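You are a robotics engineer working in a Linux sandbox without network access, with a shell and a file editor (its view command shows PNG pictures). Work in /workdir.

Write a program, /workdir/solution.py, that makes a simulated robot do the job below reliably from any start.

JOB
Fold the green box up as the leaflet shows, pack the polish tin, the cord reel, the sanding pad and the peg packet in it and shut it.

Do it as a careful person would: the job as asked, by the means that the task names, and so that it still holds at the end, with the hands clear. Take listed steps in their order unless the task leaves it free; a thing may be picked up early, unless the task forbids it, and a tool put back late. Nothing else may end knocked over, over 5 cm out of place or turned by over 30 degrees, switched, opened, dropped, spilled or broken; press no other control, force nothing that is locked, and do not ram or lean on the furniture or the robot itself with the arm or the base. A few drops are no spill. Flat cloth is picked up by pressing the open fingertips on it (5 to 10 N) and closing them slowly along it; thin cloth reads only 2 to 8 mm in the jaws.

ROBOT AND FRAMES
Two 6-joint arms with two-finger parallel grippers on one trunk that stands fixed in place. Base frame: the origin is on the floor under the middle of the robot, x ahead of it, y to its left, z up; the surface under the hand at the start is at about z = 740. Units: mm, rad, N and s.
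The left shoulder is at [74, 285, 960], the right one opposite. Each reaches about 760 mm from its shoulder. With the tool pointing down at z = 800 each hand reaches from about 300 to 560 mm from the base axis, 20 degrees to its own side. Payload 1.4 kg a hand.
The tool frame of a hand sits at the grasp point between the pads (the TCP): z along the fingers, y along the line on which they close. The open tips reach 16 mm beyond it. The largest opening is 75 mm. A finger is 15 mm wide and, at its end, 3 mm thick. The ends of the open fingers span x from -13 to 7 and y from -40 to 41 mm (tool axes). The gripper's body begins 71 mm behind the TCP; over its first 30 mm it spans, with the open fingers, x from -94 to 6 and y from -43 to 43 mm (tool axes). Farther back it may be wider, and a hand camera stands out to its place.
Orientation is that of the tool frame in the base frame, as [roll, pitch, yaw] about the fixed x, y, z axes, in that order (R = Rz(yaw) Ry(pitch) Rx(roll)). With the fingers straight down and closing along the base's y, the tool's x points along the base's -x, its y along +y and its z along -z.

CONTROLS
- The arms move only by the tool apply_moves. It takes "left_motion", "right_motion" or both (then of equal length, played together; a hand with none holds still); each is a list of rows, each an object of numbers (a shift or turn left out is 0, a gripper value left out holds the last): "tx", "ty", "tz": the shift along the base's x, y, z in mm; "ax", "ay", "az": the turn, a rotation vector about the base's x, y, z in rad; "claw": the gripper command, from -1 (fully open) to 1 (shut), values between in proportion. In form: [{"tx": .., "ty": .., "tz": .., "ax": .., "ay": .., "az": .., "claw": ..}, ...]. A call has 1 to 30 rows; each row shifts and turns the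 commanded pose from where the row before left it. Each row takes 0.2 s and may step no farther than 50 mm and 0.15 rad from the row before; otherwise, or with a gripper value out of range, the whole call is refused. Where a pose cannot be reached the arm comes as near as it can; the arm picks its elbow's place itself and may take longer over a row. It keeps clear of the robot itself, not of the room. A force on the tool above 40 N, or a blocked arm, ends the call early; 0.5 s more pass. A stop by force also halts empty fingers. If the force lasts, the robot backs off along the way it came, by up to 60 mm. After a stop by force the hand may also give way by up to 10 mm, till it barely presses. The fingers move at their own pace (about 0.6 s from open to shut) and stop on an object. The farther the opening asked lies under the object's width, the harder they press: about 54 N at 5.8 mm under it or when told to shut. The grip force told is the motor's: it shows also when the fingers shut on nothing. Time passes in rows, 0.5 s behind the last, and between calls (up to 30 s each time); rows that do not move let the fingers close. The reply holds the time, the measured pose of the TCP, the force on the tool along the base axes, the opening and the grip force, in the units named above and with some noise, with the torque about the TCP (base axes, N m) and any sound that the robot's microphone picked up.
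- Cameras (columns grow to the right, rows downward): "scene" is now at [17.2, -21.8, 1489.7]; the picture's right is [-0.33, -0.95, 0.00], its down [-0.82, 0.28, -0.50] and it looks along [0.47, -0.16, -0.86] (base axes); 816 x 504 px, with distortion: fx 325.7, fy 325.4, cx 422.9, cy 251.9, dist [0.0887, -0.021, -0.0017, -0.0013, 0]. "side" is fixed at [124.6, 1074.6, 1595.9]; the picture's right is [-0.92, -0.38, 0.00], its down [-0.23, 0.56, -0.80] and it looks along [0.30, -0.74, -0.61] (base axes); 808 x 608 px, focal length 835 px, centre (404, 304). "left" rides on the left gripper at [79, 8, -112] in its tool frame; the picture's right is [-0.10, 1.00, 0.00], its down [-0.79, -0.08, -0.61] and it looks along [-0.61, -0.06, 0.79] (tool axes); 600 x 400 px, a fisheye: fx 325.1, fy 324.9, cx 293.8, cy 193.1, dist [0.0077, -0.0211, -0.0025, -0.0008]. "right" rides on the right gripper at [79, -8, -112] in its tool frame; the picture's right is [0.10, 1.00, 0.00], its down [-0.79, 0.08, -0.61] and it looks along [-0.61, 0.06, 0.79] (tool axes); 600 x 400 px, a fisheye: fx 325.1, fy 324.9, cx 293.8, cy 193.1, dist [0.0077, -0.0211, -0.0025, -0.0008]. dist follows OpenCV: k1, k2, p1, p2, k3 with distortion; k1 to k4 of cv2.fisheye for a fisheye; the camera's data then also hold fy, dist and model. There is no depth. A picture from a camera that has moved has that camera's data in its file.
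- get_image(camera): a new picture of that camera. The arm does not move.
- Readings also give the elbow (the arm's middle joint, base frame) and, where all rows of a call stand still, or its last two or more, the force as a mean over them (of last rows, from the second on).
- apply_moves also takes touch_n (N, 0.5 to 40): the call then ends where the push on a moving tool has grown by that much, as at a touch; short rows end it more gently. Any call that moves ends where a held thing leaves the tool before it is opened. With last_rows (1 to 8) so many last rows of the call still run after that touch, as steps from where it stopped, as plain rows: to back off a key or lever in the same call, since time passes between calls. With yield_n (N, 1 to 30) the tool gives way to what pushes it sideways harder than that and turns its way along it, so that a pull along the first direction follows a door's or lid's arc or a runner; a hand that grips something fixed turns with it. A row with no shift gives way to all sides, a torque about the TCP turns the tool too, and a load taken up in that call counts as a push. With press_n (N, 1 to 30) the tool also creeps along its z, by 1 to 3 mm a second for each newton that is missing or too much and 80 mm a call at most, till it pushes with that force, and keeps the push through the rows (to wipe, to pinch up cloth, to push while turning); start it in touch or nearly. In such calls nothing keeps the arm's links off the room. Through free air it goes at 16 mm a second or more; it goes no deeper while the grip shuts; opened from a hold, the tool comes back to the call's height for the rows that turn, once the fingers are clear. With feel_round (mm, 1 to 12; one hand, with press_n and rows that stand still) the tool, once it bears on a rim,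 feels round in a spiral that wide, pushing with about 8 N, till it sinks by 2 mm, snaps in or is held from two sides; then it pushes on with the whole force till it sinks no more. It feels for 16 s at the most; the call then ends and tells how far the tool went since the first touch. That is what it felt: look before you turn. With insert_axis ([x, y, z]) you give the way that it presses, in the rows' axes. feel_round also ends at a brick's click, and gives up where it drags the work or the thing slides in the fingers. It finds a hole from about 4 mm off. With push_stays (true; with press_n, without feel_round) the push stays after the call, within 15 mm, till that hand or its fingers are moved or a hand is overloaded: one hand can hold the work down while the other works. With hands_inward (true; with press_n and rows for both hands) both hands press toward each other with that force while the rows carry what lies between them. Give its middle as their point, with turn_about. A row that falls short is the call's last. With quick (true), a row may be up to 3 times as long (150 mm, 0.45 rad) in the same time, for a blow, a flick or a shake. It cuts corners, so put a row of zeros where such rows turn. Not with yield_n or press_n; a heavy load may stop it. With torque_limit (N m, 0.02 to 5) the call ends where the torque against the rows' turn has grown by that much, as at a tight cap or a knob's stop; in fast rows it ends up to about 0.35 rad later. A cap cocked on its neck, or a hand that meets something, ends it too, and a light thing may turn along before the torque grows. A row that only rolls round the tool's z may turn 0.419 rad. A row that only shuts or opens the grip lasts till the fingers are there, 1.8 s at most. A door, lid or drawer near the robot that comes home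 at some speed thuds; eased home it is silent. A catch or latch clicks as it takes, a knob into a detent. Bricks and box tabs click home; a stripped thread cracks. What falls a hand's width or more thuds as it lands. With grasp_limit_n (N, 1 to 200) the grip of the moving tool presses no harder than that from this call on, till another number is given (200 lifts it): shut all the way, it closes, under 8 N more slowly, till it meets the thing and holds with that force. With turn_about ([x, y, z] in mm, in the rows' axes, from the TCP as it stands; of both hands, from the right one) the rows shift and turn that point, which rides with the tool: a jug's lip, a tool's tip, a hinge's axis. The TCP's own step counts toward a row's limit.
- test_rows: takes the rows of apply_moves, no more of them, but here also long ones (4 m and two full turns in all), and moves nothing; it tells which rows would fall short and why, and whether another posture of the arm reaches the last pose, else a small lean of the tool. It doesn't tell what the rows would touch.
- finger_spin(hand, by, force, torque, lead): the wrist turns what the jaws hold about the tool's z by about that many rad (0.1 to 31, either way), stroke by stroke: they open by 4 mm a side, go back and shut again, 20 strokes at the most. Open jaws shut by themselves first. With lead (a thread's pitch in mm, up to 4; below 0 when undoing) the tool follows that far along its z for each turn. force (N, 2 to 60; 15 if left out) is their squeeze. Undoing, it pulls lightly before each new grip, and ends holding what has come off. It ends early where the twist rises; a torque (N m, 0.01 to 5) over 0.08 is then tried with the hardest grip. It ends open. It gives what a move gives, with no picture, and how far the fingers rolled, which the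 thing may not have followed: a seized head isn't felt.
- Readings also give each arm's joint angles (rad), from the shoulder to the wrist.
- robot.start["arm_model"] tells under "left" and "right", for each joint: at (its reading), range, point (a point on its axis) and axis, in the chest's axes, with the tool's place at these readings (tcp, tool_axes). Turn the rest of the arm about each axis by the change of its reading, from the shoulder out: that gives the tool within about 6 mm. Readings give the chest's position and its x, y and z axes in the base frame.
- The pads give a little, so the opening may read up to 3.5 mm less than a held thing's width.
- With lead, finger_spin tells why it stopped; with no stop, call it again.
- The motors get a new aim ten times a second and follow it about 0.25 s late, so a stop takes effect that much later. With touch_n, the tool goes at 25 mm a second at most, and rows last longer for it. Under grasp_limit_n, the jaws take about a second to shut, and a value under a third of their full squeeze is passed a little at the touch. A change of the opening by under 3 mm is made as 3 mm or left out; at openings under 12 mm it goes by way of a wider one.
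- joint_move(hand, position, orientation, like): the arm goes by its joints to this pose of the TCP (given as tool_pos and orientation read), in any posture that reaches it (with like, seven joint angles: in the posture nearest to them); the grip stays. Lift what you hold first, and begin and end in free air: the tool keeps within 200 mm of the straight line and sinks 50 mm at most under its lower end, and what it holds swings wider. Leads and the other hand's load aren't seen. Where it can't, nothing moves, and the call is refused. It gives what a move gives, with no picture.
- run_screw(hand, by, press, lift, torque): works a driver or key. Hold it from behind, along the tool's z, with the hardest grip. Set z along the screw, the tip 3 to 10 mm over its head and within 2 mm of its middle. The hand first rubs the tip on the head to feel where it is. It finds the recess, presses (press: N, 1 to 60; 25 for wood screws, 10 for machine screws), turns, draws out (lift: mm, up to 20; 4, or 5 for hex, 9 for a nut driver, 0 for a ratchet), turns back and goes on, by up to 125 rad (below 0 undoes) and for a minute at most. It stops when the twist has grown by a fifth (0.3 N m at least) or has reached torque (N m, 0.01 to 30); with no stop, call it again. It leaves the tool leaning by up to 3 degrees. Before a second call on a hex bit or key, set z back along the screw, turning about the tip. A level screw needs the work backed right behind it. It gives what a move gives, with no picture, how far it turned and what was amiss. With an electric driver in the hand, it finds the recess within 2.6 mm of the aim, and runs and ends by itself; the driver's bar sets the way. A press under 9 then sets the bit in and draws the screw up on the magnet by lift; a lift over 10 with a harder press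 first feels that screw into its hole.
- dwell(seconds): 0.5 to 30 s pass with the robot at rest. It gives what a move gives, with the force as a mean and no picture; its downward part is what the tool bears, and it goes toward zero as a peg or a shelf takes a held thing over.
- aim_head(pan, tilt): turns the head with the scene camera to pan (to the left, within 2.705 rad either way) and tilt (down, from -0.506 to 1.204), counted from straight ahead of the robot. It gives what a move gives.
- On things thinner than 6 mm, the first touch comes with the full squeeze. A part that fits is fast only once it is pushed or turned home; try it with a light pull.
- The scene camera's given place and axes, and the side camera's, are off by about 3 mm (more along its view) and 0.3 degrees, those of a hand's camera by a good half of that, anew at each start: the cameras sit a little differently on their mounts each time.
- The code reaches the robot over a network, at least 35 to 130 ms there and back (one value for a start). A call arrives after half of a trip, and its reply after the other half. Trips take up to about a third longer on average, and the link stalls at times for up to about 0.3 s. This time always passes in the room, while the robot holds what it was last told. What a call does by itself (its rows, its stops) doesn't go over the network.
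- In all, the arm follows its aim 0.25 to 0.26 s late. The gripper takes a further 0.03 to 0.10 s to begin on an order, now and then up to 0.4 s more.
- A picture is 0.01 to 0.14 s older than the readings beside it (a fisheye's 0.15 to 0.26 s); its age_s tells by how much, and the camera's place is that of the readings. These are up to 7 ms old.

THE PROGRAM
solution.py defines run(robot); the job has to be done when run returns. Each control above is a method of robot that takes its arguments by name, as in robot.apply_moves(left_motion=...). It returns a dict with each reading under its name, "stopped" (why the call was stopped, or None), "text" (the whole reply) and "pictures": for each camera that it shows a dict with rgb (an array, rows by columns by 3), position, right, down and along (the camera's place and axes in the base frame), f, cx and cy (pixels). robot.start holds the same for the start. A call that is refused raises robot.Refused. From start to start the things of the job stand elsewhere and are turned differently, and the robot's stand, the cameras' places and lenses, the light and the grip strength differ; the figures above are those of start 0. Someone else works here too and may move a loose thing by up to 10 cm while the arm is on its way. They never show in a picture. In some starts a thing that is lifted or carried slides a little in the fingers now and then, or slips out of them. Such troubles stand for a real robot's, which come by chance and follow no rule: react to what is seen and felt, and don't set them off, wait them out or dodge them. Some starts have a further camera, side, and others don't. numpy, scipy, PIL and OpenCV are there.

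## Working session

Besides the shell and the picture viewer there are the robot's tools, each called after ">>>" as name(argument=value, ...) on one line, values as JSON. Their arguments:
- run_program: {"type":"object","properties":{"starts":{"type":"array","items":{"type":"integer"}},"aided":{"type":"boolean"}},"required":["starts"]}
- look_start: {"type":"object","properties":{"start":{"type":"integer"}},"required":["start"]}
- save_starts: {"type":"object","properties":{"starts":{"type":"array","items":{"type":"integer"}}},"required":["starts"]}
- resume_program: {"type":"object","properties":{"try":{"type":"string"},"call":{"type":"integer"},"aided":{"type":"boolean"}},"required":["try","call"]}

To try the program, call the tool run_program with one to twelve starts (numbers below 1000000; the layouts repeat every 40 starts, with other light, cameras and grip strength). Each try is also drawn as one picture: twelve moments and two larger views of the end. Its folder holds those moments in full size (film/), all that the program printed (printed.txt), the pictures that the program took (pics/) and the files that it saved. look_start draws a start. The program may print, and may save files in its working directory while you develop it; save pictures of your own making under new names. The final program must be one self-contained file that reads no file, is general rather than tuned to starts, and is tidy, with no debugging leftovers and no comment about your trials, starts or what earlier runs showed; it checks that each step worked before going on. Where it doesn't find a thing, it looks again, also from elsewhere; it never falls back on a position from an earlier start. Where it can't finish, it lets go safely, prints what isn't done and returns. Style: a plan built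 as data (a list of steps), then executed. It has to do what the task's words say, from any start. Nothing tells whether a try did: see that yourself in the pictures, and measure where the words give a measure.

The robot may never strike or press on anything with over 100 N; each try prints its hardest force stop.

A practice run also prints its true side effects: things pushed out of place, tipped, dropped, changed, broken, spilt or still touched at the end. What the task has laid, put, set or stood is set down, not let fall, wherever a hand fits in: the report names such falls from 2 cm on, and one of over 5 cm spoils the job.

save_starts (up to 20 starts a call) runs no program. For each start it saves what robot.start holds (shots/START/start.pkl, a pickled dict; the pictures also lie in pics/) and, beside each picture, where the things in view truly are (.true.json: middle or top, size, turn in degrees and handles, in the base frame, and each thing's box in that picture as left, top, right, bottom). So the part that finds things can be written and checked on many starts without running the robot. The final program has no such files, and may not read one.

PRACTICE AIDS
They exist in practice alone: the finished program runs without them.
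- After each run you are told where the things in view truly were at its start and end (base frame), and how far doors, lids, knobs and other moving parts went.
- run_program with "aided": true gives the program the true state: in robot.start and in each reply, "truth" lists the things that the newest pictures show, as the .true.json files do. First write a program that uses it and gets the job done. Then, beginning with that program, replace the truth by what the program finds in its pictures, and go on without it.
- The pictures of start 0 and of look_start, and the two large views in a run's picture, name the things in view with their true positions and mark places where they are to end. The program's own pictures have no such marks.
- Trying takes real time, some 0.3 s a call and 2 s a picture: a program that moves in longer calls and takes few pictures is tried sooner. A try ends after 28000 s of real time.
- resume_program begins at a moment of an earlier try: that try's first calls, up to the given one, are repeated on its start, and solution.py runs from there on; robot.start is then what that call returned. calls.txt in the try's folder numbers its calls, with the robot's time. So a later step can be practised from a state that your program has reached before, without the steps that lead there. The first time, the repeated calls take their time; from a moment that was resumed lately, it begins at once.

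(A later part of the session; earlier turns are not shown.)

>>> run_program(starts=[245,275,211,212,213,214,216,217,218,219,220,221])

```text
start 245: the program ran to its end; ended at 1538 s after 816 calls; force stops 0; side effects: none; picture: runs/107_start245/film.png
truly, at the start (base frame, mm): green box middle [301.0, 270.0, 741.0], turned -10.0 degrees; polish tin middle [435.0, -77.0, 750.0], turned 142.0 degrees; green box inside top [301.0, 272.0, 743.0], turned -10.0 degrees; cord reel middle [338.0, -93.0, 751.0], turned -70.0 degrees; sanding pad middle [286.0, 9.0, 750.0], turned -18.0 degrees; peg packet middle [385.0, -195.0, 750.0], turned 112.0 degrees; green box front wall middle [282.0, 161.0, 741.0], turned to -0.0 degrees (shut 90.0, open 0.0); green box wall top middle [277.0, 134.0, 741.0], turned to -0.0 degrees (shut 90.0, open 0.0); green box inner wall middle [273.0, 107.0, 741.0], turned to 0.0 degrees (shut 90.0, open 0.0); green box right front ear middle [391.0, 141.0, 741.0], turned to -0.0 degrees (shut 90.0, open 0.0); green box left front ear middle [173.0, 178.0, 741.0], turned to -0.0 degrees (shut 90.0, open 0.0); green box right side middle [410.0, 252.0, 741.0], turned to 0.0 degrees (shut 90.0, open 0.0); green box left side middle [192.0, 289.0, 741.0], turned to 0.0 degrees (shut 90.0, open 0.0); green box back wall middle [319.0, 379.0, 741.0], turned to -0.0 degrees (shut 90.0, open 0.0); green box right back ear middle [428.0, 360.0, 741.0], turned to 0.0 degrees (shut 90.0, open 0.0); green box left back ear middle [210.0, 397.0, 741.0], turned to 0.0 degrees (shut 90.0, open 0.0)
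truly, at the end (base frame, mm): green box middle [382.0, 16.0, 741.0], turned 2.0 degrees; polish tin middle [338.0, 49.0, 753.0], turned 145.0 degrees; green box inside top [382.0, 17.0, 743.0], turned 2.0 degrees; cord reel middle [419.0, -17.0, 754.0], turned -67.0 degrees; sanding pad middle [411.0, 54.0, 753.0], turned 4.0 degrees; peg packet middle [354.0, -22.0, 753.0], turned -178.0 degrees; green work shorts middle [402.0, -514.0, 768.0], its own corners (two of the hem, then the upper outer ends) [[459.0, -460.0, 741.0], [440.0, -609.0, 741.0], [394.0, -548.0, 764.0], [337.0, -376.0, 742.0]], the middle of its top edge [406.0, -435.0, 766.0], 22% lying open; green box left back ear middle [319.0, 97.0, 766.0], turned to 89.4 degrees (shut 90.0, open 0.0); green box back wall middle [378.0, 103.0, 766.0], turned to 87.4 degrees (shut 90.0, open 0.0); box leaflet middle [637.0, 347.0, 873.0], turned -97.0 degrees; green box left front ear middle [328.0, -70.0, 766.0], turned to 89.6 degrees (shut 90.0, open 0.0); green box right back ear middle [438.0, 101.0, 765.0], turned to 89.4 degrees (shut 90.0, open 0.0); green box wall top middle [385.0, -68.0, 789.0], turned to 93.0 degrees (shut 90.0, open 0.0); green box front wall middle [385.0, -71.0, 766.0], turned to 89.4 degrees (shut 90.0, open 0.0); green box inner wall middle [385.0, -64.0, 766.0], turned to 86.2 degrees (shut 90.0, open 0.0); green box lid flap middle [385.0, -60.0, 771.0], turned to 87.2 degrees (shut 90.0, open 0.0)
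truly, parts that move: green box front wall turns from 90 (shut) to 0 (open) degrees: -0 at the start, -0.2 to 90.5 on the way, 89.4 at the end; green box wall top turns from 90 (shut) to 0 (open) degrees: -0 at the start, -0 to 105.4 on the way, 93 at the end; green box inner wall turns from 90 (shut) to 0 (open) degrees: 0 at the start, -0.9 to 110.2 on the way, 86.2 at the end; green box right front ear turns from 90 (shut) to 0 (open) degrees: -0 at the start, -65.6 to 151.6 on the way, 89.6 at the end; green box left front ear turns from 90 (shut) to 0 (open) degrees: -0 at the start, -70.7 to 150.6 on the way, 89.6 at the end; green box right side turns from 90 (shut) to 0 (open) degrees: 0 at the start, 0 to 157.8 on the way, 90.3 at the end; green box left side turns from 90 (shut) to 0 (open) degrees: 0 at the start, 0 to 158.7 on the way, 89.6 at the end; green box back wall turns from 90 (shut) to 0 (open) degrees: -0 at the start, -0.6 to 90.6 on the way, 87.4 at the end
0 s: find the blank
9 s: calibrate roughly
65 s: clear the way
161 s: raise one side
275 s: tow the blank to its place
322 s: calibrate
396 s: raise the other side
479 s: set the far side upright
523 s: set the near side upright
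566 s: fold the far back ear in
608 s: fold the near back ear in
651 s: fold the far front ear in
693 s: fold the near front ear in
735 s: raise the front wall
824 s: roll the inner wall over and lock it
918 s: raise the near wing
1017 s: raise the far wing
1154 s: raise the tuck
1208 s: set the far wing upright
1250 s: set the near wing upright
1328 s: pack the cord reel
1357 s: pack the sanding pad
1382 s: pack the peg packet
1408 s: pack the polish tin
1431 s: shut the lid
1524 s: take the hands away
The box is folded, packed and shut.

start 275: the program ran to its end; ended at 1371 s after 763 calls; force stops 2, the hardest at 40 N; side effects: none; picture: runs/107_start275/film.png
truly, at the start (base frame, mm): green box middle [418.0, 223.0, 741.0], turned -11.0 degrees; polish tin middle [318.0, -3.0, 750.0], turned -22.0 degrees; green box inside top [418.0, 225.0, 743.0], turned -11.0 degrees; cord reel middle [444.0, -160.0, 751.0], turned -72.0 degrees; sanding pad middle [490.0, -70.0, 750.0], turned 8.0 degrees; peg packet middle [400.0, -39.0, 750.0], turned 90.0 degrees; green work shorts middle [452.0, -564.0, 768.0], its own corners (two of the hem, then the upper outer ends) [[509.0, -510.0, 741.0], [490.0, -659.0, 741.0], [444.0, -598.0, 764.0], [387.0, -426.0, 742.0]], the middle of its top edge [456.0, -485.0, 766.0], 22% lying open; green box left side middle [309.0, 244.0, 741.0], turned to 0.0 degrees (shut 90.0, open 0.0); green box left front ear middle [288.0, 134.0, 741.0], turned to -0.0 degrees (shut 90.0, open 0.0); green box front wall middle [397.0, 114.0, 741.0], turned to -0.0 degrees (shut 90.0, open 0.0); green box wall top middle [391.0, 87.0, 741.0], turned to -0.0 degrees (shut 90.0, open 0.0); green box inner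 wall middle [386.0, 61.0, 741.0], turned to 0.0 degrees (shut 90.0, open 0.0); green box left back ear middle [330.0, 352.0, 741.0], turned to 0.0 degrees (shut 90.0, open 0.0); green box back wall middle [439.0, 332.0, 741.0], turned to -0.0 degrees (shut 90.0, open 0.0); green box right side middle [526.0, 202.0, 741.0], turned to 0.0 degrees (shut 90.0, open 0.0); green box right front ear middle [505.0, 92.0, 741.0], turned to -0.0 degrees (shut 90.0, open 0.0)
truly, at the end (base frame, mm): green box middle [384.0, 14.0, 741.0], turned 2.0 degrees; polish tin middle [344.0, 47.0, 753.0], turned -21.0 degrees; green box inside top [384.0, 16.0, 743.0], turned 2.0 degrees; cord reel middle [423.0, -19.0, 754.0], turned -70.0 degrees; peg packet middle [360.0, -27.0, 753.0], turned 2.0 degrees; green work shorts middle [452.0, -564.0, 768.0], its own corners (two of the hem, then the upper outer ends) [[509.0, -510.0, 741.0], [490.0, -659.0, 741.0], [444.0, -598.0, 764.0], [387.0, -426.0, 742.0]], the middle of its top edge [456.0, -485.0, 766.0], 22% lying open; green box left back ear middle [322.0, 96.0, 766.0], turned to 89.4 degrees (shut 90.0, open 0.0); green box back wall middle [382.0, 102.0, 766.0], turned to 87.4 degrees (shut 90.0, open 0.0); green box left front ear middle [329.0, -71.0, 766.0], turned to 89.6 degrees (shut 90.0, open 0.0); green box right back ear middle [441.0, 99.0, 765.0], turned to 89.4 degrees (shut 90.0, open 0.0); green box wall top middle [387.0, -69.0, 789.0], turned to 92.5 degrees (shut 90.0, open 0.0); green box front wall middle [387.0, -73.0, 766.0], turned to 89.4 degrees (shut 90.0, open 0.0); green box inner wall middle [387.0, -66.0, 766.0], turned to 86.7 degrees (shut 90.0, open 0.0); green box lid flap middle [386.0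, -61.0, 769.0], turned to 86.7 degrees (shut 90.0, open 0.0); green box right front ear middle [444.0, -68.0, 765.0], turned to 89.6 degrees (shut 90.0, open 0.0); green box left lid wing middle [305.0, 16.0, 771.0], turned to 97.7 degrees (shut 90.0, open 0.0)
truly, parts that move: green box left side turns from 90 (shut) to 0 (open) degrees: 0 at the start, 0 to 159.5 on the way, 89.8 at the end; green box left front ear turns from 90 (shut) to 0 (open) degrees: -0 at the start, -73.9 to 147.9 on the way, 89.6 at the end; green box front wall turns from 90 (shut) to 0 (open) degrees: -0 at the start, -0.2 to 90.5 on the way, 89.4 at the end; green box wall top turns from 90 (shut) to 0 (open) degrees: -0 at the start, -0.1 to 103 on the way, 92.5 at the end; green box inner wall turns from 90 (shut) to 0 (open) degrees: 0 at the start, -0.8 to 112 on the way, 86.7 at the end; green box left back ear turns from 90 (shut) to 0 (open) degrees: 0 at the start, -73.9 to 159.2 on the way, 89.4 at the end; green box back wall turns from 90 (shut) to 0 (open) degrees: -0 at the start, -0.2 to 90.7 on the way, 87.4 at the end; green box right side turns from 90 (shut) to 0 (open) degrees: 0 at the start, 0 to 160.2 on the way, 90.3 at the end
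0 s: find the blank
7 s: calibrate roughly
62 s: clear the way
154 s: raise one side
213 s: tow the blank to its place
234 s: calibrate
302 s: raise the other side
366 s: set the far side upright
406 s: set the near side upright
485 s: fold the far back ear in
526 s: fold the near back ear in
567 s: fold the far front ear in
608 s: fold the near front ear in
649 s: raise the front wall
773 s: roll the inner wall over and lock it
865 s: raise the near wing
984 s: raise the far wing
1039 s: raise the tuck
1096 s: set the far wing upright
1134 s: set the near wing upright
1167 s: pack the cord reel
1197 s: pack the sanding pad
1222 s: pack the peg packet
1246 s: pack the polish tin
1268 s: shut the lid
1357 s: take the hands away
The box is folded, packed and shut.

start 211: the program ran to its end; ended at 1388 s after 745 calls; force stops 1, the hardest at 40 N; side effects: none; picture: runs/107_start211/film.png
truly, at the start (base frame, mm): green box middle [435.0, 162.0, 741.0], turned -2.0 degrees; polish tin middle [428.0, -104.0, 750.0], turned 8.0 degrees; green box inside top [435.0, 163.0, 743.0], turned -2.0 degrees; cord reel middle [600.0, -43.0, 751.0], turned 142.0 degrees; sanding pad middle [294.0, -196.0, 750.0], turned 88.0 degrees; peg packet middle [391.0, -188.0, 750.0], turned -38.0 degrees; green box left front ear middle [321.0, 53.0, 741.0], turned to -0.0 degrees (shut 90.0, open 0.0); green box inner wall middle [429.0, -3.0, 741.0], turned to 0.0 degrees (shut 90.0, open 0.0); green box left side middle [324.0, 165.0, 741.0], turned to 0.0 degrees (shut 90.0, open 0.0); green box wall top middle [430.0, 24.0, 741.0], turned to -0.0 degrees (shut 90.0, open 0.0); green box front wall middle [431.0, 51.0, 741.0], turned to -0.0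 degrees (shut 90.0, open 0.0); green box left back ear middle [328.0, 275.0, 741.0], turned to 0.0 degrees (shut 90.0, open 0.0); green box right front ear middle [542.0, 46.0, 741.0], turned to -0.0 degrees (shut 90.0, open 0.0); green box back wall middle [438.0, 272.0, 741.0], turned to -0.0 degrees (shut 90.0, open 0.0); green box right side middle [545.0, 158.0, 741.0], turned to 0.0 degrees (shut 90.0, open 0.0); green box left lid wing middle [341.0, 384.0, 741.0], turned to 0.0 degrees (shut 90.0, open 0.0)
truly, at the end (base frame, mm): green box middle [397.0, 12.0, 741.0], turned 3.0 degrees; polish tin middle [356.0, 45.0, 753.0], turned 16.0 degrees; green box inside top [397.0, 13.0, 743.0], turned 3.0 degrees; cord reel middle [438.0, -19.0, 754.0], turned 147.0 degrees; sanding pad middle [430.0, 51.0, 753.0], turned 5.0 degrees; peg packet middle [371.0, -27.0, 753.0], turned 3.0 degrees; green work shorts middle [502.0, -614.0, 768.0], its own corners (two of the hem, then the upper outer ends) [[559.0, -560.0, 741.0], [540.0, -709.0, 741.0], [494.0, -649.0, 764.0], [437.0, -476.0, 742.0]], the middle of its top edge [505.0, -535.0, 766.0], 22% lying open; green box left back ear middle [333.0, 92.0, 765.0], turned to 89.4 degrees (shut 90.0, open 0.0); green box back wall middle [392.0, 99.0, 766.0], turned to 87.4 degrees (shut 90.0, open 0.0); green box left front ear middle [344.0, -75.0, 765.0], turned to 89.6 degrees (shut 90.0, open 0.0); green box wall top middle [401.0, -72.0, 789.0], turned to 93.8 degrees (shut 90.0, open 0.0); green box right back ear middle [452.0, 98.0, 766.0], turned to 89.4 degrees (shut 90.0, open 0.0); green box front wall middle [401.0, -75.0, 766.0], turned to 89.4 degrees (shut 90.0, open 0.0); green box inner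 wall middle [401.0, -68.0, 765.0], turned to 85.4 degrees (shut 90.0, open 0.0); green box lid flap middle [400.0, -64.0, 769.0], turned to 86.7 degrees (shut 90.0, open 0.0); green box right front ear middle [458.0, -69.0, 766.0], turned to 89.6 degrees (shut 90.0, open 0.0)
truly, parts that move: green box left front ear turns from 90 (shut) to 0 (open) degrees: -0 at the start, -59.9 to 148.5 on the way, 89.6 at the end; green box inner wall turns from 90 (shut) to 0 (open) degrees: 0 at the start, -0.6 to 104.6 on the way, 85.4 at the end; green box left side turns from 90 (shut) to 0 (open) degrees: 0 at the start, 0 to 155.7 on the way, 90.2 at the end; green box wall top turns from 90 (shut) to 0 (open) degrees: -0 at the start, -0 to 103.5 on the way, 93.8 at the end; green box front wall turns from 90 (shut) to 0 (open) degrees: -0 at the start, -0.2 to 90.5 on the way, 89.4 at the end; green box left back ear turns from 90 (shut) to 0 (open) degrees: 0 at the start, -59.8 to 162 on the way, 89.4 at the end; green box right front ear turns from 90 (shut) to 0 (open) degrees: -0 at the start, -76.7 to 152.3 on the way, 89.6 at the end; green box back wall turns from 90 (shut) to 0 (open) degrees: -0 at the start, -0.2 to 90.5 on the way, 87.4 at the end
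0 s: find the blank
9 s: calibrate roughly
66 s: clear the way
126 s:   stopped in row 5 (right hand): the held thing left the tool; the commanded pose is now the measured one
180 s: raise one side
244 s: tow the blank to its place
264 s: calibrate
337 s: raise the other side
406 s: set the far side upright
448 s: set the near side upright
490 s: fold the far back ear in
533 s: fold the near back ear in
575 s: fold the far front ear in
617 s: fold the near front ear in
659 s: raise the front wall
786 s: roll the inner wall over and lock it
875 s: raise the near wing
979 s: raise the far wing
1042 s: raise the tuck
1101 s: set the far wing upright
1140 s: set the near wing upright
1175 s: pack the cord reel
1205 s: pack the sanding pad
1231 s: pack the peg packet
1256 s: pack the polish tin
1282 s: shut the lid
1373 s: take the hands away
The box is folded, packed and shut.

start 212: the program ran to its end; ended at 1563 s after 838 calls; force stops 1, the hardest at 40 N; side effects: none; picture: runs/107_start212/film.png
truly, at the start (base frame, mm): green box middle [495.0, 210.0, 741.0], turned 29.0 degrees; polish tin middle [511.0, -243.0, 750.0], turned -45.0 degrees; green box inside top [494.0, 212.0, 743.0], turned 29.0 degrees; cord reel middle [519.0, -69.0, 751.0], turned -44.0 degrees; sanding pad middle [299.0, 10.0, 750.0], turned 103.0 degrees; peg packet middle [341.0, -93.0, 750.0], turned 132.0 degrees; green box left back ear middle [345.0, 254.0, 741.0], turned to 0.0 degrees (shut 90.0, open 0.0); green box left side middle [398.0, 157.0, 741.0], turned to 0.0 degrees (shut 90.0, open 0.0); green box back wall middle [442.0, 307.0, 741.0], turned to -0.0 degrees (shut 90.0, open 0.0); green box left lid wing middle [302.0, 355.0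, 741.0], turned to 0.0 degrees (shut 90.0, open 0.0); green box left front ear middle [452.0, 59.0, 741.0], turned to -0.0 degrees (shut 90.0, open 0.0); green box lid middle [391.0, 400.0, 741.0], turned to 0.0 degrees (shut 90.0, open 0.0); green box front wall middle [548.0, 113.0, 741.0], turned to -0.0 degrees (shut 90.0, open 0.0); green box right back ear middle [539.0, 360.0, 741.0], turned to 0.0 degrees (shut 90.0, open 0.0); green box wall top middle [561.0, 89.0, 741.0], turned to -0.0 degrees (shut 90.0, open 0.0); green box right side middle [592.0, 263.0, 741.0], turned to 0.0 degrees (shut 90.0, open 0.0)
truly, at the end (base frame, mm): green box middle [378.0, 17.0, 741.0], turned 2.0 degrees; polish tin middle [331.0, 52.0, 753.0], turned -43.0 degrees; green box inside top [378.0, 19.0, 743.0], turned 2.0 degrees; cord reel middle [415.0, -16.0, 754.0], turned -44.0 degrees; sanding pad middle [407.0, 56.0, 753.0], turned 2.0 degrees; peg packet middle [347.0, -20.0, 753.0], turned -179.0 degrees; green work shorts middle [502.0, -614.0, 768.0], its own corners (two of the hem, then the upper outer ends) [[559.0, -560.0, 741.0], [540.0, -709.0, 741.0], [494.0, -648.0, 764.0], [437.0, -476.0, 742.0]], the middle of its top edge [506.0, -535.0, 766.0], 22% lying open; green box left back ear middle [316.0, 99.0, 766.0], turned to 89.4 degrees (shut 90.0, open 0.0); green box back wall middle [376.0, 105.0, 766.0], turned to 87.4 degrees (shut 90.0, open 0.0); green box right back ear middle [435.0, 102.0, 765.0], turned to 89.5 degrees (shut 90.0, open 0.0); green box left front ear middle [323.0, -68.0, 766.0], turned to 89.6 degrees (shut 90.0, open 0.0); green box wall top middle [380.0, -66.0, 789.0], turned to 92.5 degrees (shut 90.0, open 0.0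); green box front wall middle [381.0, -69.0, 766.0], turned to 89.4 degrees (shut 90.0, open 0.0); green box inner wall middle [380.0, -62.0, 766.0], turned to 86.7 degrees (shut 90.0, open 0.0); green box lid flap middle [380.0, -58.0, 771.0], turned to 87.3 degrees (shut 90.0, open 0.0); green box right front ear middle [437.0, -64.0, 765.0], turned to 89.6 degrees (shut 90.0, open 0.0)
truly, parts that move: green box left back ear turns from 90 (shut) to 0 (open) degrees: 0 at the start, -74.1 to 160.8 on the way, 89.4 at the end; green box left side turns from 90 (shut) to 0 (open) degrees: 0 at the start, 0 to 159.6 on the way, 89.7 at the end; green box back wall turns from 90 (shut) to 0 (open) degrees: -0 at the start, -0.7 to 90.6 on the way, 87.4 at the end; green box left lid wing turns from 90 (shut) to 0 (open) degrees: 0 at the start, 0 to 172 on the way, 99.1 at the end; green box left front ear turns from 90 (shut) to 0 (open) degrees: -0 at the start, -74.1 to 149.1 on the way, 89.6 at the end; green box lid turns from 90 (shut) to 0 (open) degrees: 0 at the start, -0.8 to 92.3 on the way, 92.3 at the end; green box front wall turns from 90 (shut) to 0 (open) degrees: -0 at the start, -0.2 to 90.5 on the way, 89.4 at the end; green box right back ear turns from 90 (shut) to 0 (open) degrees: 0 at the start, -73 to 161 on the way, 89.5 at the end
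0 s: find the blank
8 s: calibrate roughly
61 s: clear the way
155 s: raise one side
214 s: tow the blank to its place
236 s: calibrate
309 s: raise the other side
371 s:   the flap has not come up
450 s: set the far side upright
512 s: set the near side upright
554 s: fold the far back ear in
597 s: fold the near back ear in
640 s: fold the far front ear in
682 s: fold the near front ear in
724 s: raise the front wall
811 s: roll the inner wall over and lock it
904 s: raise the near wing
949 s:   the flap has not come up
1033 s: raise the far wing
1176 s: raise the tuck
1233 s: set the far wing upright
1272 s: set the near wing upright
1352 s: pack the cord reel
1384 s: pack the sanding pad
1409 s: pack the peg packet
1433 s: pack the polish tin
1458 s: shut the lid
1548 s: take the hands away
The box is folded, packed and shut.

start 213: the program ran to its end; ended at 1371 s after 731 calls; force stops 2, the hardest at 40 N; side effects: none; picture: runs/107_start213/film.png
truly, at the start (base frame, mm): green box middle [482.0, 62.0, 741.0], turned 2.0 degrees; polish tin middle [298.0, -70.0, 750.0], turned -24.0 degrees; green box inside top [482.0, 63.0, 743.0], turned 2.0 degrees; cord reel middle [610.0, -256.0, 751.0], turned 70.0 degrees; sanding pad middle [426.0, -243.0, 750.0], turned -154.0 degrees; peg packet middle [326.0, -269.0, 750.0], turned -68.0 degrees; green box left side middle [371.0, 57.0, 741.0], turned to 0.0 degrees (shut 90.0, open 0.0); green box left front ear middle [376.0, -55.0, 741.0], turned to -0.0 degrees (shut 90.0, open 0.0); green box left back ear middle [367.0, 167.0, 741.0], turned to 0.0 degrees (shut 90.0, open 0.0); green box front wall middle [486.0, -49.0, 741.0], turned to -0.0 degrees (shut 90.0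, open 0.0); green box wall top middle [487.0, -77.0, 741.0], turned to -0.0 degrees (shut 90.0, open 0.0); green box inner wall middle [488.0, -103.0, 741.0], turned to 0.0 degrees (shut 90.0, open 0.0); green box back wall middle [477.0, 172.0, 741.0], turned to -0.0 degrees (shut 90.0, open 0.0); green box left lid wing middle [372.0, 277.0, 741.0], turned to 0.0 degrees (shut 90.0, open 0.0); green box right side middle [592.0, 66.0, 741.0], turned to 0.0 degrees (shut 90.0, open 0.0); green box lid middle [473.0, 278.0, 741.0], turned to 0.0 degrees (shut 90.0, open 0.0)
truly, at the end (base frame, mm): green box middle [382.0, 7.0, 741.0], turned 0.0 degrees; polish tin middle [341.0, 39.0, 753.0], turned -23.0 degrees; green box inside top [382.0, 9.0, 743.0], turned 0.0 degrees; cord reel middle [421.0, -25.0, 754.0], turned 70.0 degrees; sanding pad middle [416.0, 44.0, 753.0], turned 178.0 degrees; peg packet middle [353.0, -31.0, 753.0], turned 0.0 degrees; green box left back ear middle [322.0, 90.0, 766.0], turned to 89.4 degrees (shut 90.0, open 0.0); green box back wall middle [382.0, 95.0, 766.0], turned to 87.4 degrees (shut 90.0, open 0.0); green work shorts middle [502.0, -664.0, 768.0], its own corners (two of the hem, then the upper outer ends) [[559.0, -610.0, 741.0], [540.0, -759.0, 741.0], [494.0, -699.0, 764.0], [437.0, -526.0, 742.0]], the middle of its top edge [505.0, -585.0, 766.0], 22% lying open; green box left front ear middle [325.0, -77.0, 766.0], turned to 89.6 degrees (shut 90.0, open 0.0); green box wall top middle [383.0, -76.0, 789.0], turned to 93.0 degrees (shut 90.0, open 0.0); green box front wall middle [383.0, -80.0, 766.0], turned to 89.4 degrees (shut 90.0, open 0.0); green box right back ear middle [441.0, 91.0, 766.0],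 turned to 89.4 degrees (shut 90.0, open 0.0); green box inner wall middle [383.0, -72.0, 766.0], turned to 86.2 degrees (shut 90.0, open 0.0); green box lid flap middle [383.0, -68.0, 771.0], turned to 87.2 degrees (shut 90.0, open 0.0); green box right front ear middle [440.0, -76.0, 766.0], turned to 89.6 degrees (shut 90.0, open 0.0)
truly, parts that move: green box left side turns from 90 (shut) to 0 (open) degrees: 0 at the start, 0 to 159 on the way, 89.6 at the end; green box left front ear turns from 90 (shut) to 0 (open) degrees: -0 at the start, -72.1 to 147 on the way, 89.6 at the end; green box left back ear turns from 90 (shut) to 0 (open) degrees: 0 at the start, -72.1 to 161.3 on the way, 89.4 at the end; green box front wall turns from 90 (shut) to 0 (open) degrees: -0 at the start, -0.2 to 90.5 on the way, 89.4 at the end; green box wall top turns from 90 (shut) to 0 (open) degrees: -0 at the start, -0 to 105.9 on the way, 93 at the end; green box inner wall turns from 90 (shut) to 0 (open) degrees: 0 at the start, -1 to 110.8 on the way, 86.2 at the end; green box back wall turns from 90 (shut) to 0 (open) degrees: -0 at the start, -0.3 to 90.6 on the way, 87.4 at the end; green box left lid wing turns from 90 (shut) to 0 (open) degrees: 0 at the start, 0 to 172 on the way, 98.2 at the end
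0 s: find the blank
8 s: calibrate roughly
62 s: clear the way
128 s: raise one side
193 s: tow the blank to its place
212 s: calibrate
287 s: raise the other side
381 s: set the far side upright
443 s: set the near side upright
485 s: fold the far back ear in
527 s: fold the near back ear in
568 s: fold the far front ear in
634 s: fold the near front ear in
676 s: raise the front wall
765 s: roll the inner wall over and lock it
858 s: raise the near wing
952 s: raise the far wing
1028 s: raise the tuck
1086 s: set the far wing upright
1125 s: set the near wing upright
1159 s: pack the cord reel
1190 s: pack the sanding pad
1216 s: pack the peg packet
1239 s: pack the polish tin
1264 s: shut the lid
1356 s: take the hands away
The box is folded, packed and shut.

start 214: the program ran to its end; ended at 1404 s after 738 calls; force stops 2, the hardest at 40 N; side effects: none; picture: runs/107_start214/film.png
truly, at the start (base frame, mm): green box middle [474.0, 129.0, 741.0], turned 31.0 degrees; polish tin middle [400.0, -182.0, 750.0], turned -85.0 degrees; green box inside top [474.0, 131.0, 743.0], turned 31.0 degrees; cord reel middle [389.0, -372.0, 751.0], turned 10.0 degrees; sanding pad middle [486.0, -306.0, 750.0], turned -167.0 degrees; peg packet middle [528.0, -224.0, 750.0], turned -6.0 degrees; green box left side middle [380.0, 72.0, 741.0], turned to 0.0 degrees (shut 90.0, open 0.0); green box left back ear middle [323.0, 167.0, 741.0], turned to 0.0 degrees (shut 90.0, open 0.0); green box left front ear middle [437.0, -24.0, 741.0], turned to -0.0 degrees (shut 90.0, open 0.0); green box left lid wing middle [275.0, 266.0, 741.0], turned to 0.0 degrees (shut 90.0, open 0.0); green box back wall middle [418.0, 224.0, 741.0], turned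 to -0.0 degrees (shut 90.0, open 0.0); green box front wall middle [531.0, 34.0, 741.0], turned to -0.0 degrees (shut 90.0, open 0.0); green box wall top middle [545.0, 11.0, 741.0], turned to -0.0 degrees (shut 90.0, open 0.0); green box lid middle [363.0, 315.0, 741.0], turned to 0.0 degrees (shut 90.0, open 0.0); green box inner wall middle [559.0, -12.0, 741.0], turned to 0.0 degrees (shut 90.0, open 0.0); green box right side middle [569.0, 186.0, 741.0], turned to 0.0 degrees (shut 90.0, open 0.0)
truly, at the end (base frame, mm): green box middle [391.0, 10.0, 741.0], turned 2.0 degrees; polish tin middle [350.0, 37.0, 753.0], turned -77.0 degrees; green box inside top [391.0, 11.0, 743.0], turned 2.0 degrees; cord reel middle [434.0, -29.0, 754.0], turned 11.0 degrees; sanding pad middle [422.0, 45.0, 753.0], turned -177.0 degrees; peg packet middle [360.0, -34.0, 753.0], turned 2.0 degrees; green box left back ear middle [328.0, 91.0, 766.0], turned to 89.4 degrees (shut 90.0, open 0.0); green work shorts middle [502.0, -664.0, 768.0], its own corners (two of the hem, then the upper outer ends) [[559.0, -610.0, 741.0], [540.0, -759.0, 741.0], [494.0, -699.0, 764.0], [437.0, -526.0, 742.0]], the middle of its top edge [505.0, -585.0, 766.0], 22% lying open; green box back wall middle [387.0, 97.0, 766.0], turned to 87.5 degrees (shut 90.0, open 0.0); green box left front ear middle [337.0, -76.0, 766.0], turned to 89.6 degrees (shut 90.0, open 0.0); green box wall top middle [394.0, -74.0, 789.0], turned to 92.5 degrees (shut 90.0, open 0.0); green box right back ear middle [447.0, 95.0, 766.0], turned to 89.4 degrees (shut 90.0, open 0.0); green box front wall middle [394.0, -77.0, 766.0], turned to 89.4 degrees (shut 90.0, open 0.0); green box inner wall middle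 [394.0, -70.0, 766.0], turned to 86.9 degrees (shut 90.0, open 0.0); green box lid flap middle [394.0, -66.0, 763.0], turned to 84.6 degrees (shut 90.0, open 0.0); green box right front ear middle [452.0, -71.0, 766.0], turned to 89.6 degrees (shut 90.0, open 0.0)
truly, parts that move: green box left side turns from 90 (shut) to 0 (open) degrees: 0 at the start, 0 to 154.9 on the way, 89.6 at the end; green box left back ear turns from 90 (shut) to 0 (open) degrees: 0 at the start, -57.3 to 161.1 on the way, 89.4 at the end; green box left front ear turns from 90 (shut) to 0 (open) degrees: -0 at the start, -57.3 to 146.4 on the way, 89.6 at the end; green box left lid wing turns from 90 (shut) to 0 (open) degrees: 0 at the start, 0 to 168.2 on the way, 96 at the end; green box back wall turns from 90 (shut) to 0 (open) degrees: -0 at the start, -0.2 to 90.6 on the way, 87.5 at the end; green box front wall turns from 90 (shut) to 0 (open) degrees: -0 at the start, -0.2 to 90.5 on the way, 89.4 at the end; green box wall top turns from 90 (shut) to 0 (open) degrees: -0 at the start, -0 to 105 on the way, 92.5 at the end; green box lid turns from 90 (shut) to 0 (open) degrees: 0 at the start, -0.7 to 94.8 on the way, 94.8 at the end
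0 s: find the blank
8 s: calibrate roughly
63 s: clear the way
110 s: raise one side
172 s: tow the blank to its place
192 s: calibrate
268 s: raise the other side
367 s: set the far side upright
409 s: set the near side upright
451 s: fold the far back ear in
494 s: fold the near back ear in
536 s: fold the far front ear in
580 s: fold the near front ear in
624 s: raise the front wall
752 s: roll the inner wall over and lock it
853 s: raise the near wing
995 s: raise the far wing
1055 s: raise the tuck
1116 s: set the far wing upright
1156 s: set the near wing upright
1191 s: pack the cord reel
1222 s: pack the sanding pad
1247 s: pack the peg packet
1273 s: pack the polish tin
1296 s: shut the lid
1388 s: take the hands away
The box is folded, packed and shut.

start 216: the program ran to its end; ended at 1431 s after 785 calls; force stops 2, the hardest at 40 N; side effects: none; picture: runs/107_start216/film.png
truly, at the start (base frame, mm): green box middle [333.0, 174.0, 741.0], turned -13.0 degrees; polish tin middle [330.0, -79.0, 750.0], turned 138.0 degrees; green box inside top [333.0, 176.0, 743.0], turned -13.0 degrees; cord reel middle [392.0, -190.0, 751.0], turned -136.0 degrees; sanding pad middle [490.0, -65.0, 750.0], turned -12.0 degrees; peg packet middle [615.0, -132.0, 750.0], turned -173.0 degrees; green box left front ear middle [199.0, 91.0, 741.0], turned to -0.0 degrees (shut 90.0, open 0.0); green box inner wall middle [295.0, 14.0, 741.0], turned to 0.0 degrees (shut 90.0, open 0.0); green box front wall middle [307.0, 66.0, 741.0], turned to -0.0 degrees (shut 90.0, open 0.0); green box wall top middle [301.0, 40.0, 741.0], turned to -0.0 degrees (shut 90.0, open 0.0); green box left side middle [225.0, 200.0, 741.0], turned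 to 0.0 degrees (shut 90.0, open 0.0); green box right front ear middle [414.0, 39.0, 741.0], turned to -0.0 degrees (shut 90.0, open 0.0); green box right side middle [441.0, 149.0, 741.0], turned to 0.0 degrees (shut 90.0, open 0.0); green box left back ear middle [251.0, 307.0, 741.0], turned to 0.0 degrees (shut 90.0, open 0.0); green box back wall middle [359.0, 282.0, 741.0], turned to -0.0 degrees (shut 90.0, open 0.0); green box right back ear middle [466.0, 256.0, 741.0], turned to 0.0 degrees (shut 90.0, open 0.0)
truly, at the end (base frame, mm): green box middle [375.0, 12.0, 741.0], turned 0.0 degrees; polish tin middle [329.0, 44.0, 753.0], turned 139.0 degrees; green box inside top [375.0, 14.0, 743.0], turned 0.0 degrees; cord reel middle [413.0, -22.0, 754.0], turned -134.0 degrees; sanding pad middle [406.0, 50.0, 753.0], turned 0.0 degrees; peg packet middle [342.0, -27.0, 753.0], turned -180.0 degrees; green work shorts middle [452.0, -614.0, 768.0], its own corners (two of the hem, then the upper outer ends) [[509.0, -560.0, 741.0], [490.0, -709.0, 741.0], [444.0, -649.0, 764.0], [387.0, -476.0, 742.0]], the middle of its top edge [455.0, -535.0, 766.0], 22% lying open; green box left back ear middle [315.0, 95.0, 766.0], turned to 89.4 degrees (shut 90.0, open 0.0); green box back wall middle [375.0, 100.0, 766.0], turned to 87.4 degrees (shut 90.0, open 0.0); green box left front ear middle [318.0, -72.0, 766.0], turned to 89.6 degrees (shut 90.0, open 0.0); green box wall top middle [375.0, -71.0, 789.0], turned to 93.0 degrees (shut 90.0, open 0.0); green box front wall middle [375.0, -75.0, 766.0], turned to 89.4 degrees (shut 90.0, open 0.0); green box right back ear middle [434.0, 96.0, 766.0], turned to 89.4 degrees (shut 90.0, open 0.0); green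 box inner wall middle [375.0, -68.0, 766.0], turned to 86.2 degrees (shut 90.0, open 0.0); green box lid flap middle [375.0, -63.0, 769.0], turned to 86.8 degrees (shut 90.0, open 0.0); green box right front ear middle [433.0, -71.0, 766.0], turned to 89.6 degrees (shut 90.0, open 0.0)
truly, parts that move: green box left front ear turns from 90 (shut) to 0 (open) degrees: -0 at the start, -62.6 to 151 on the way, 89.6 at the end; green box inner wall turns from 90 (shut) to 0 (open) degrees: 0 at the start, -0.5 to 110.3 on the way, 86.2 at the end; green box front wall turns from 90 (shut) to 0 (open) degrees: -0 at the start, -0.2 to 90.5 on the way, 89.4 at the end; green box wall top turns from 90 (shut) to 0 (open) degrees: -0 at the start, -0.1 to 104.9 on the way, 93 at the end; green box left side turns from 90 (shut) to 0 (open) degrees: 0 at the start, 0 to 156.7 on the way, 89.5 at the end; green box right front ear turns from 90 (shut) to 0 (open) degrees: -0 at the start, -76.6 to 150.1 on the way, 89.6 at the end; green box right side turns from 90 (shut) to 0 (open) degrees: 0 at the start, 0 to 160.3 on the way, 89.8 at the end; green box left back ear turns from 90 (shut) to 0 (open) degrees: 0 at the start, -62.6 to 158.9 on the way, 89.4 at the end
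0 s: find the blank
8 s: calibrate roughly
63 s: clear the way
130 s: raise one side
190 s: tow the blank to its place
215 s: calibrate
290 s: raise the other side
378 s: set the far side upright
418 s: set the near side upright
459 s: fold the far back ear in
501 s: fold the near back ear in
542 s: fold the far front ear in
584 s: fold the near front ear in
624 s: raise the front wall
748 s: roll the inner wall over and lock it
841 s: raise the near wing
974 s: raise the far wing
1088 s: raise the tuck
1146 s: set the far wing upright
1187 s: set the near wing upright
1223 s: pack the cord reel
1253 s: pack the sanding pad
1278 s: pack the peg packet
1302 s: pack the polish tin
1327 s: shut the lid
1417 s: take the hands away
The box is folded, packed and shut.

start 217: the program ran to its end; ended at 1360 s after 752 calls; force stops 0; side effects: none; picture: runs/107_start217/film.png
truly, at the start (base frame, mm): green box middle [425.0, 162.0, 741.0], turned -24.0 degrees; polish tin middle [452.0, -180.0, 750.0], turned 169.0 degrees; green box inside top [425.0, 163.0, 743.0], turned -24.0 degrees; cord reel middle [330.0, -320.0, 751.0], turned 103.0 degrees; sanding pad middle [441.0, -312.0, 750.0], turned 107.0 degrees; peg packet middle [544.0, -187.0, 750.0], turned -132.0 degrees; green box left front ear middle [278.0, 104.0, 741.0], turned to -0.0 degrees (shut 90.0, open 0.0); green box inner wall middle [358.0, 11.0, 741.0], turned to 0.0 degrees (shut 90.0, open 0.0); green box wall top middle [369.0, 36.0, 741.0], turned to -0.0 degrees (shut 90.0, open 0.0); green box front wall middle [380.0, 61.0, 741.0], turned to -0.0 degrees (shut 90.0, open 0.0); green box left side middle [324.0, 207.0, 741.0], turned to 0.0 degrees (shut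 90.0, open 0.0); green box right front ear middle [480.0, 14.0, 741.0], turned to -0.0 degrees (shut 90.0, open 0.0); green box right side middle [526.0, 117.0, 741.0], turned to 0.0 degrees (shut 90.0, open 0.0); green box left back ear middle [368.0, 307.0, 741.0], turned to 0.0 degrees (shut 90.0, open 0.0); green box back wall middle [470.0, 263.0, 741.0], turned to -0.0 degrees (shut 90.0, open 0.0); green box right back ear middle [570.0, 218.0, 741.0], turned to 0.0 degrees (shut 90.0, open 0.0)
truly, at the end (base frame, mm): green box middle [384.0, 9.0, 741.0], turned 3.0 degrees; green box inside top [383.0, 10.0, 743.0], turned 3.0 degrees; cord reel middle [427.0, -33.0, 754.0], turned 106.0 degrees; sanding pad middle [408.0, 47.0, 753.0], turned -179.0 degrees; peg packet middle [353.0, -33.0, 753.0], turned -176.0 degrees; green box left back ear middle [320.0, 89.0, 765.0], turned to 89.5 degrees (shut 90.0, open 0.0); green box back wall middle [378.0, 96.0, 766.0], turned to 87.3 degrees (shut 90.0, open 0.0); green work shorts middle [502.0, -664.0, 768.0], its own corners (two of the hem, then the upper outer ends) [[559.0, -610.0, 741.0], [540.0, -759.0, 741.0], [494.0, -699.0, 764.0], [437.0, -526.0, 742.0]], the middle of its top edge [505.0, -585.0, 766.0], 22% lying open; green box left front ear middle [332.0, -78.0, 765.0], turned to 89.6 degrees (shut 90.0, open 0.0); green box right back ear middle [438.0, 95.0, 766.0], turned to 89.4 degrees (shut 90.0, open 0.0); green box wall top middle [388.0, -75.0, 789.0], turned to 92.3 degrees (shut 90.0, open 0.0); green box front wall middle [389.0, -78.0, 766.0], turned to 89.4 degrees (shut 90.0, open 0.0); green box inner wall middle [388.0, -71.0, 766.0], turned to 86.9 degrees (shut 90.0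, open 0.0); green box lid flap middle [388.0, -66.0, 771.0], turned to 87.2 degrees (shut 90.0, open 0.0); green box right front ear middle [446.0, -71.0, 766.0], turned to 89.6 degrees (shut 90.0, open 0.0); green box lid middle [383.0, 16.0, 790.0], turned to 92.4 degrees (shut 90.0, open 0.0)
truly, parts that move: green box left front ear turns from 90 (shut) to 0 (open) degrees: -0 at the start, -72.5 to 149.3 on the way, 89.6 at the end; green box inner wall turns from 90 (shut) to 0 (open) degrees: 0 at the start, -0.6 to 111.8 on the way, 86.9 at the end; green box wall top turns from 90 (shut) to 0 (open) degrees: -0 at the start, -0 to 105.2 on the way, 92.3 at the end; green box front wall turns from 90 (shut) to 0 (open) degrees: -0 at the start, -0.2 to 90.5 on the way, 89.4 at the end; green box left side turns from 90 (shut) to 0 (open) degrees: 0 at the start, 0 to 159.1 on the way, 90.9 at the end; green box right front ear turns from 90 (shut) to 0 (open) degrees: -0 at the start, -33 to 154 on the way, 89.6 at the end; green box right side turns from 90 (shut) to 0 (open) degrees: 0 at the start, 0 to 148.1 on the way, 89.5 at the end; green box left back ear turns from 90 (shut) to 0 (open) degrees: 0 at the start, -72.5 to 162.3 on the way, 89.5 at the end
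0 s: find the blank
8 s: calibrate roughly
59 s: clear the way
104 s: raise one side
164 s: tow the blank to its place
185 s: calibrate
251 s: raise the other side
315 s: set the far side upright
357 s: set the near side upright
397 s: fold the far back ear in
438 s: fold the near back ear in
478 s: fold the far front ear in
518 s: fold the near front ear in
558 s: raise the front wall
681 s: roll the inner wall over and lock it
782 s: raise the near wing
894 s: raise the far wing
986 s: raise the tuck
1040 s: set the far wing upright
1077 s: set the near wing upright
1112 s: pack the cord reel
1140 s: pack the sanding pad
1201 s: pack the peg packet
1226 s: pack the polish tin
1252 s: shut the lid
1346 s: take the hands away
The box is folded, packed and shut.

start 218: the program ran to its end; ended at 1652 s after 879 calls; force stops 0; side effects: none; picture: runs/107_start218/film.png
truly, at the start (base frame, mm): green box middle [381.0, 133.0, 741.0], turned -23.0 degrees; polish tin middle [529.0, -254.0, 750.0], turned 60.0 degrees; green box inside top [382.0, 135.0, 743.0], turned -23.0 degrees; cord reel middle [353.0, -264.0, 751.0], turned 23.0 degrees; sanding pad middle [508.0, -84.0, 750.0], turned -171.0 degrees; peg packet middle [643.0, -27.0, 750.0], turned 116.0 degrees; green box left side middle [279.0, 176.0, 741.0], turned to 0.0 degrees (shut 90.0, open 0.0); green box left front ear middle [235.0, 72.0, 741.0], turned to -0.0 degrees (shut 90.0, open 0.0); green box front wall middle [338.0, 31.0, 741.0], turned to -0.0 degrees (shut 90.0, open 0.0); green box wall top middle [327.0, 6.0, 741.0], turned to -0.0 degrees (shut 90.0, open 0.0); green box inner wall middle [317.0, -19.0, 741.0], turned to 0.0 degrees (shut 90.0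, open 0.0); green box left back ear middle [322.0, 278.0, 741.0], turned to 0.0 degrees (shut 90.0, open 0.0); green box back wall middle [424.0, 235.0, 741.0], turned to -0.0 degrees (shut 90.0, open 0.0); green box right side middle [483.0, 90.0, 741.0], turned to 0.0 degrees (shut 90.0, open 0.0); green box right front ear middle [439.0, -13.0, 741.0], turned to -0.0 degrees (shut 90.0, open 0.0); green box right back ear middle [525.0, 192.0, 741.0], turned to 0.0 degrees (shut 90.0, open 0.0)
truly, at the end (base frame, mm): green box middle [392.0, 9.0, 741.0], turned 0.0 degrees; polish tin middle [350.0, 38.0, 753.0], turned 58.0 degrees; green box inside top [392.0, 11.0, 743.0], turned 0.0 degrees; cord reel middle [432.0, -29.0, 754.0], turned 24.0 degrees; sanding pad middle [422.0, 41.0, 753.0], turned -180.0 degrees; peg packet middle [361.0, -34.0, 753.0], turned 177.0 degrees; green work shorts middle [502.0, -614.0, 768.0], its own corners (two of the hem, then the upper outer ends) [[559.0, -560.0, 741.0], [540.0, -709.0, 741.0], [494.0, -649.0, 764.0], [437.0, -476.0, 742.0]], the middle of its top edge [505.0, -535.0, 766.0], 22% lying open; green box left back ear middle [333.0, 92.0, 765.0], turned to 89.4 degrees (shut 90.0, open 0.0); green box left front ear middle [334.0, -74.0, 766.0], turned to 89.6 degrees (shut 90.0, open 0.0); green box back wall middle [392.0, 97.0, 766.0], turned to 87.4 degrees (shut 90.0, open 0.0); green box wall top middle [392.0, -75.0, 789.0], turned to 92.6 degrees (shut 90.0, open 0.0); green box front wall middle [392.0, -78.0, 766.0], turned to 89.4 degrees (shut 90.0, open 0.0); green box inner wall middle [392.0, -71.0, 766.0], turned to 86.6 degrees (shut 90.0, open 0.0); green box lid flap middle [392.0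, -66.0, 770.0], turned to 87.1 degrees (shut 90.0, open 0.0); green box right back ear middle [452.0, 92.0, 765.0], turned to 89.4 degrees (shut 90.0, open 0.0); green box right front ear middle [449.0, -75.0, 766.0], turned to 89.6 degrees (shut 90.0, open 0.0)
truly, parts that move: green box left side turns from 90 (shut) to 0 (open) degrees: 0 at the start, 0 to 154.2 on the way, 90 at the end; green box left front ear turns from 90 (shut) to 0 (open) degrees: -0 at the start, -54.9 to 146.9 on the way, 89.6 at the end; green box front wall turns from 90 (shut) to 0 (open) degrees: -0 at the start, -0.2 to 90.5 on the way, 89.4 at the end; green box wall top turns from 90 (shut) to 0 (open) degrees: -0 at the start, -0.1 to 105.2 on the way, 92.6 at the end; green box inner wall turns from 90 (shut) to 0 (open) degrees: 0 at the start, -1.3 to 110.9 on the way, 86.6 at the end; green box left back ear turns from 90 (shut) to 0 (open) degrees: 0 at the start, -54.9 to 155.7 on the way, 89.4 at the end; green box back wall turns from 90 (shut) to 0 (open) degrees: -0 at the start, -0.6 to 90.5 on the way, 87.4 at the end; green box right side turns from 90 (shut) to 0 (open) degrees: 0 at the start, 0 to 160.3 on the way, 90 at the end
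0 s: find the blank
8 s: calibrate roughly
65 s: clear the way
127 s: raise one side
192 s:   the flap has not come up
262 s: tow the blank to its place
305 s: calibrate
379 s: raise the other side
461 s: set the far side upright
523 s: set the near side upright
563 s: fold the far back ear in
605 s: fold the near back ear in
670 s: fold the far front ear in
712 s: fold the near front ear in
753 s: raise the front wall
877 s: roll the inner wall over and lock it
977 s:   the tabs have not clicked
1091 s: raise the near wing
1185 s: raise the far wing
1278 s: raise the tuck
1332 s: set the far wing upright
1389 s: set the near wing upright
1423 s: pack the cord reel
1452 s: pack the sanding pad
1478 s: pack the peg packet
1519 s: pack the polish tin
1543 s: shut the lid
1637 s: take the hands away
The box is folded, packed and shut.

start 219: the program ran to its end; ended at 1602 s after 844 calls; force stops 0; side effects: none; picture: runs/107_start219/film.png
truly, at the start (base frame, mm): green box middle [510.0, 169.0, 741.0], turned 41.0 degrees; polish tin middle [374.0, -257.0, 750.0], turned 79.0 degrees; green box inside top [508.0, 170.0, 743.0], turned 41.0 degrees; cord reel middle [411.0, -99.0, 751.0], turned 162.0 degrees; sanding pad middle [503.0, -72.0, 750.0], turned -147.0 degrees; peg packet middle [644.0, -217.0, 750.0], turned 66.0 degrees; green box left back ear middle [354.0, 178.0, 741.0], turned to 0.0 degrees (shut 90.0, open 0.0); green box left side middle [427.0, 95.0, 741.0], turned to 0.0 degrees (shut 90.0, open 0.0); green box left lid wing middle [289.0, 266.0, 741.0], turned to 0.0 degrees (shut 90.0, open 0.0); green box back wall middle [436.0, 252.0, 741.0], turned to -0.0 degrees (shut 90.0, open 0.0); green box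 lid middle [366.0, 331.0, 741.0], turned to -0.0 degrees (shut 90.0, open 0.0); green box left front ear middle [501.0, 11.0, 741.0], turned to -0.0 degrees (shut 90.0, open 0.0); green box lid flap middle [299.0, 406.0, 741.0], turned to 0.0 degrees (shut 90.0, open 0.0); green box front wall middle [583.0, 86.0, 741.0], turned to -0.0 degrees (shut 90.0, open 0.0); green box right back ear middle [519.0, 324.0, 741.0], turned to 0.0 degrees (shut 90.0, open 0.0); green box wall top middle [601.0, 65.0, 741.0], turned to -0.0 degrees (shut 90.0, open 0.0)
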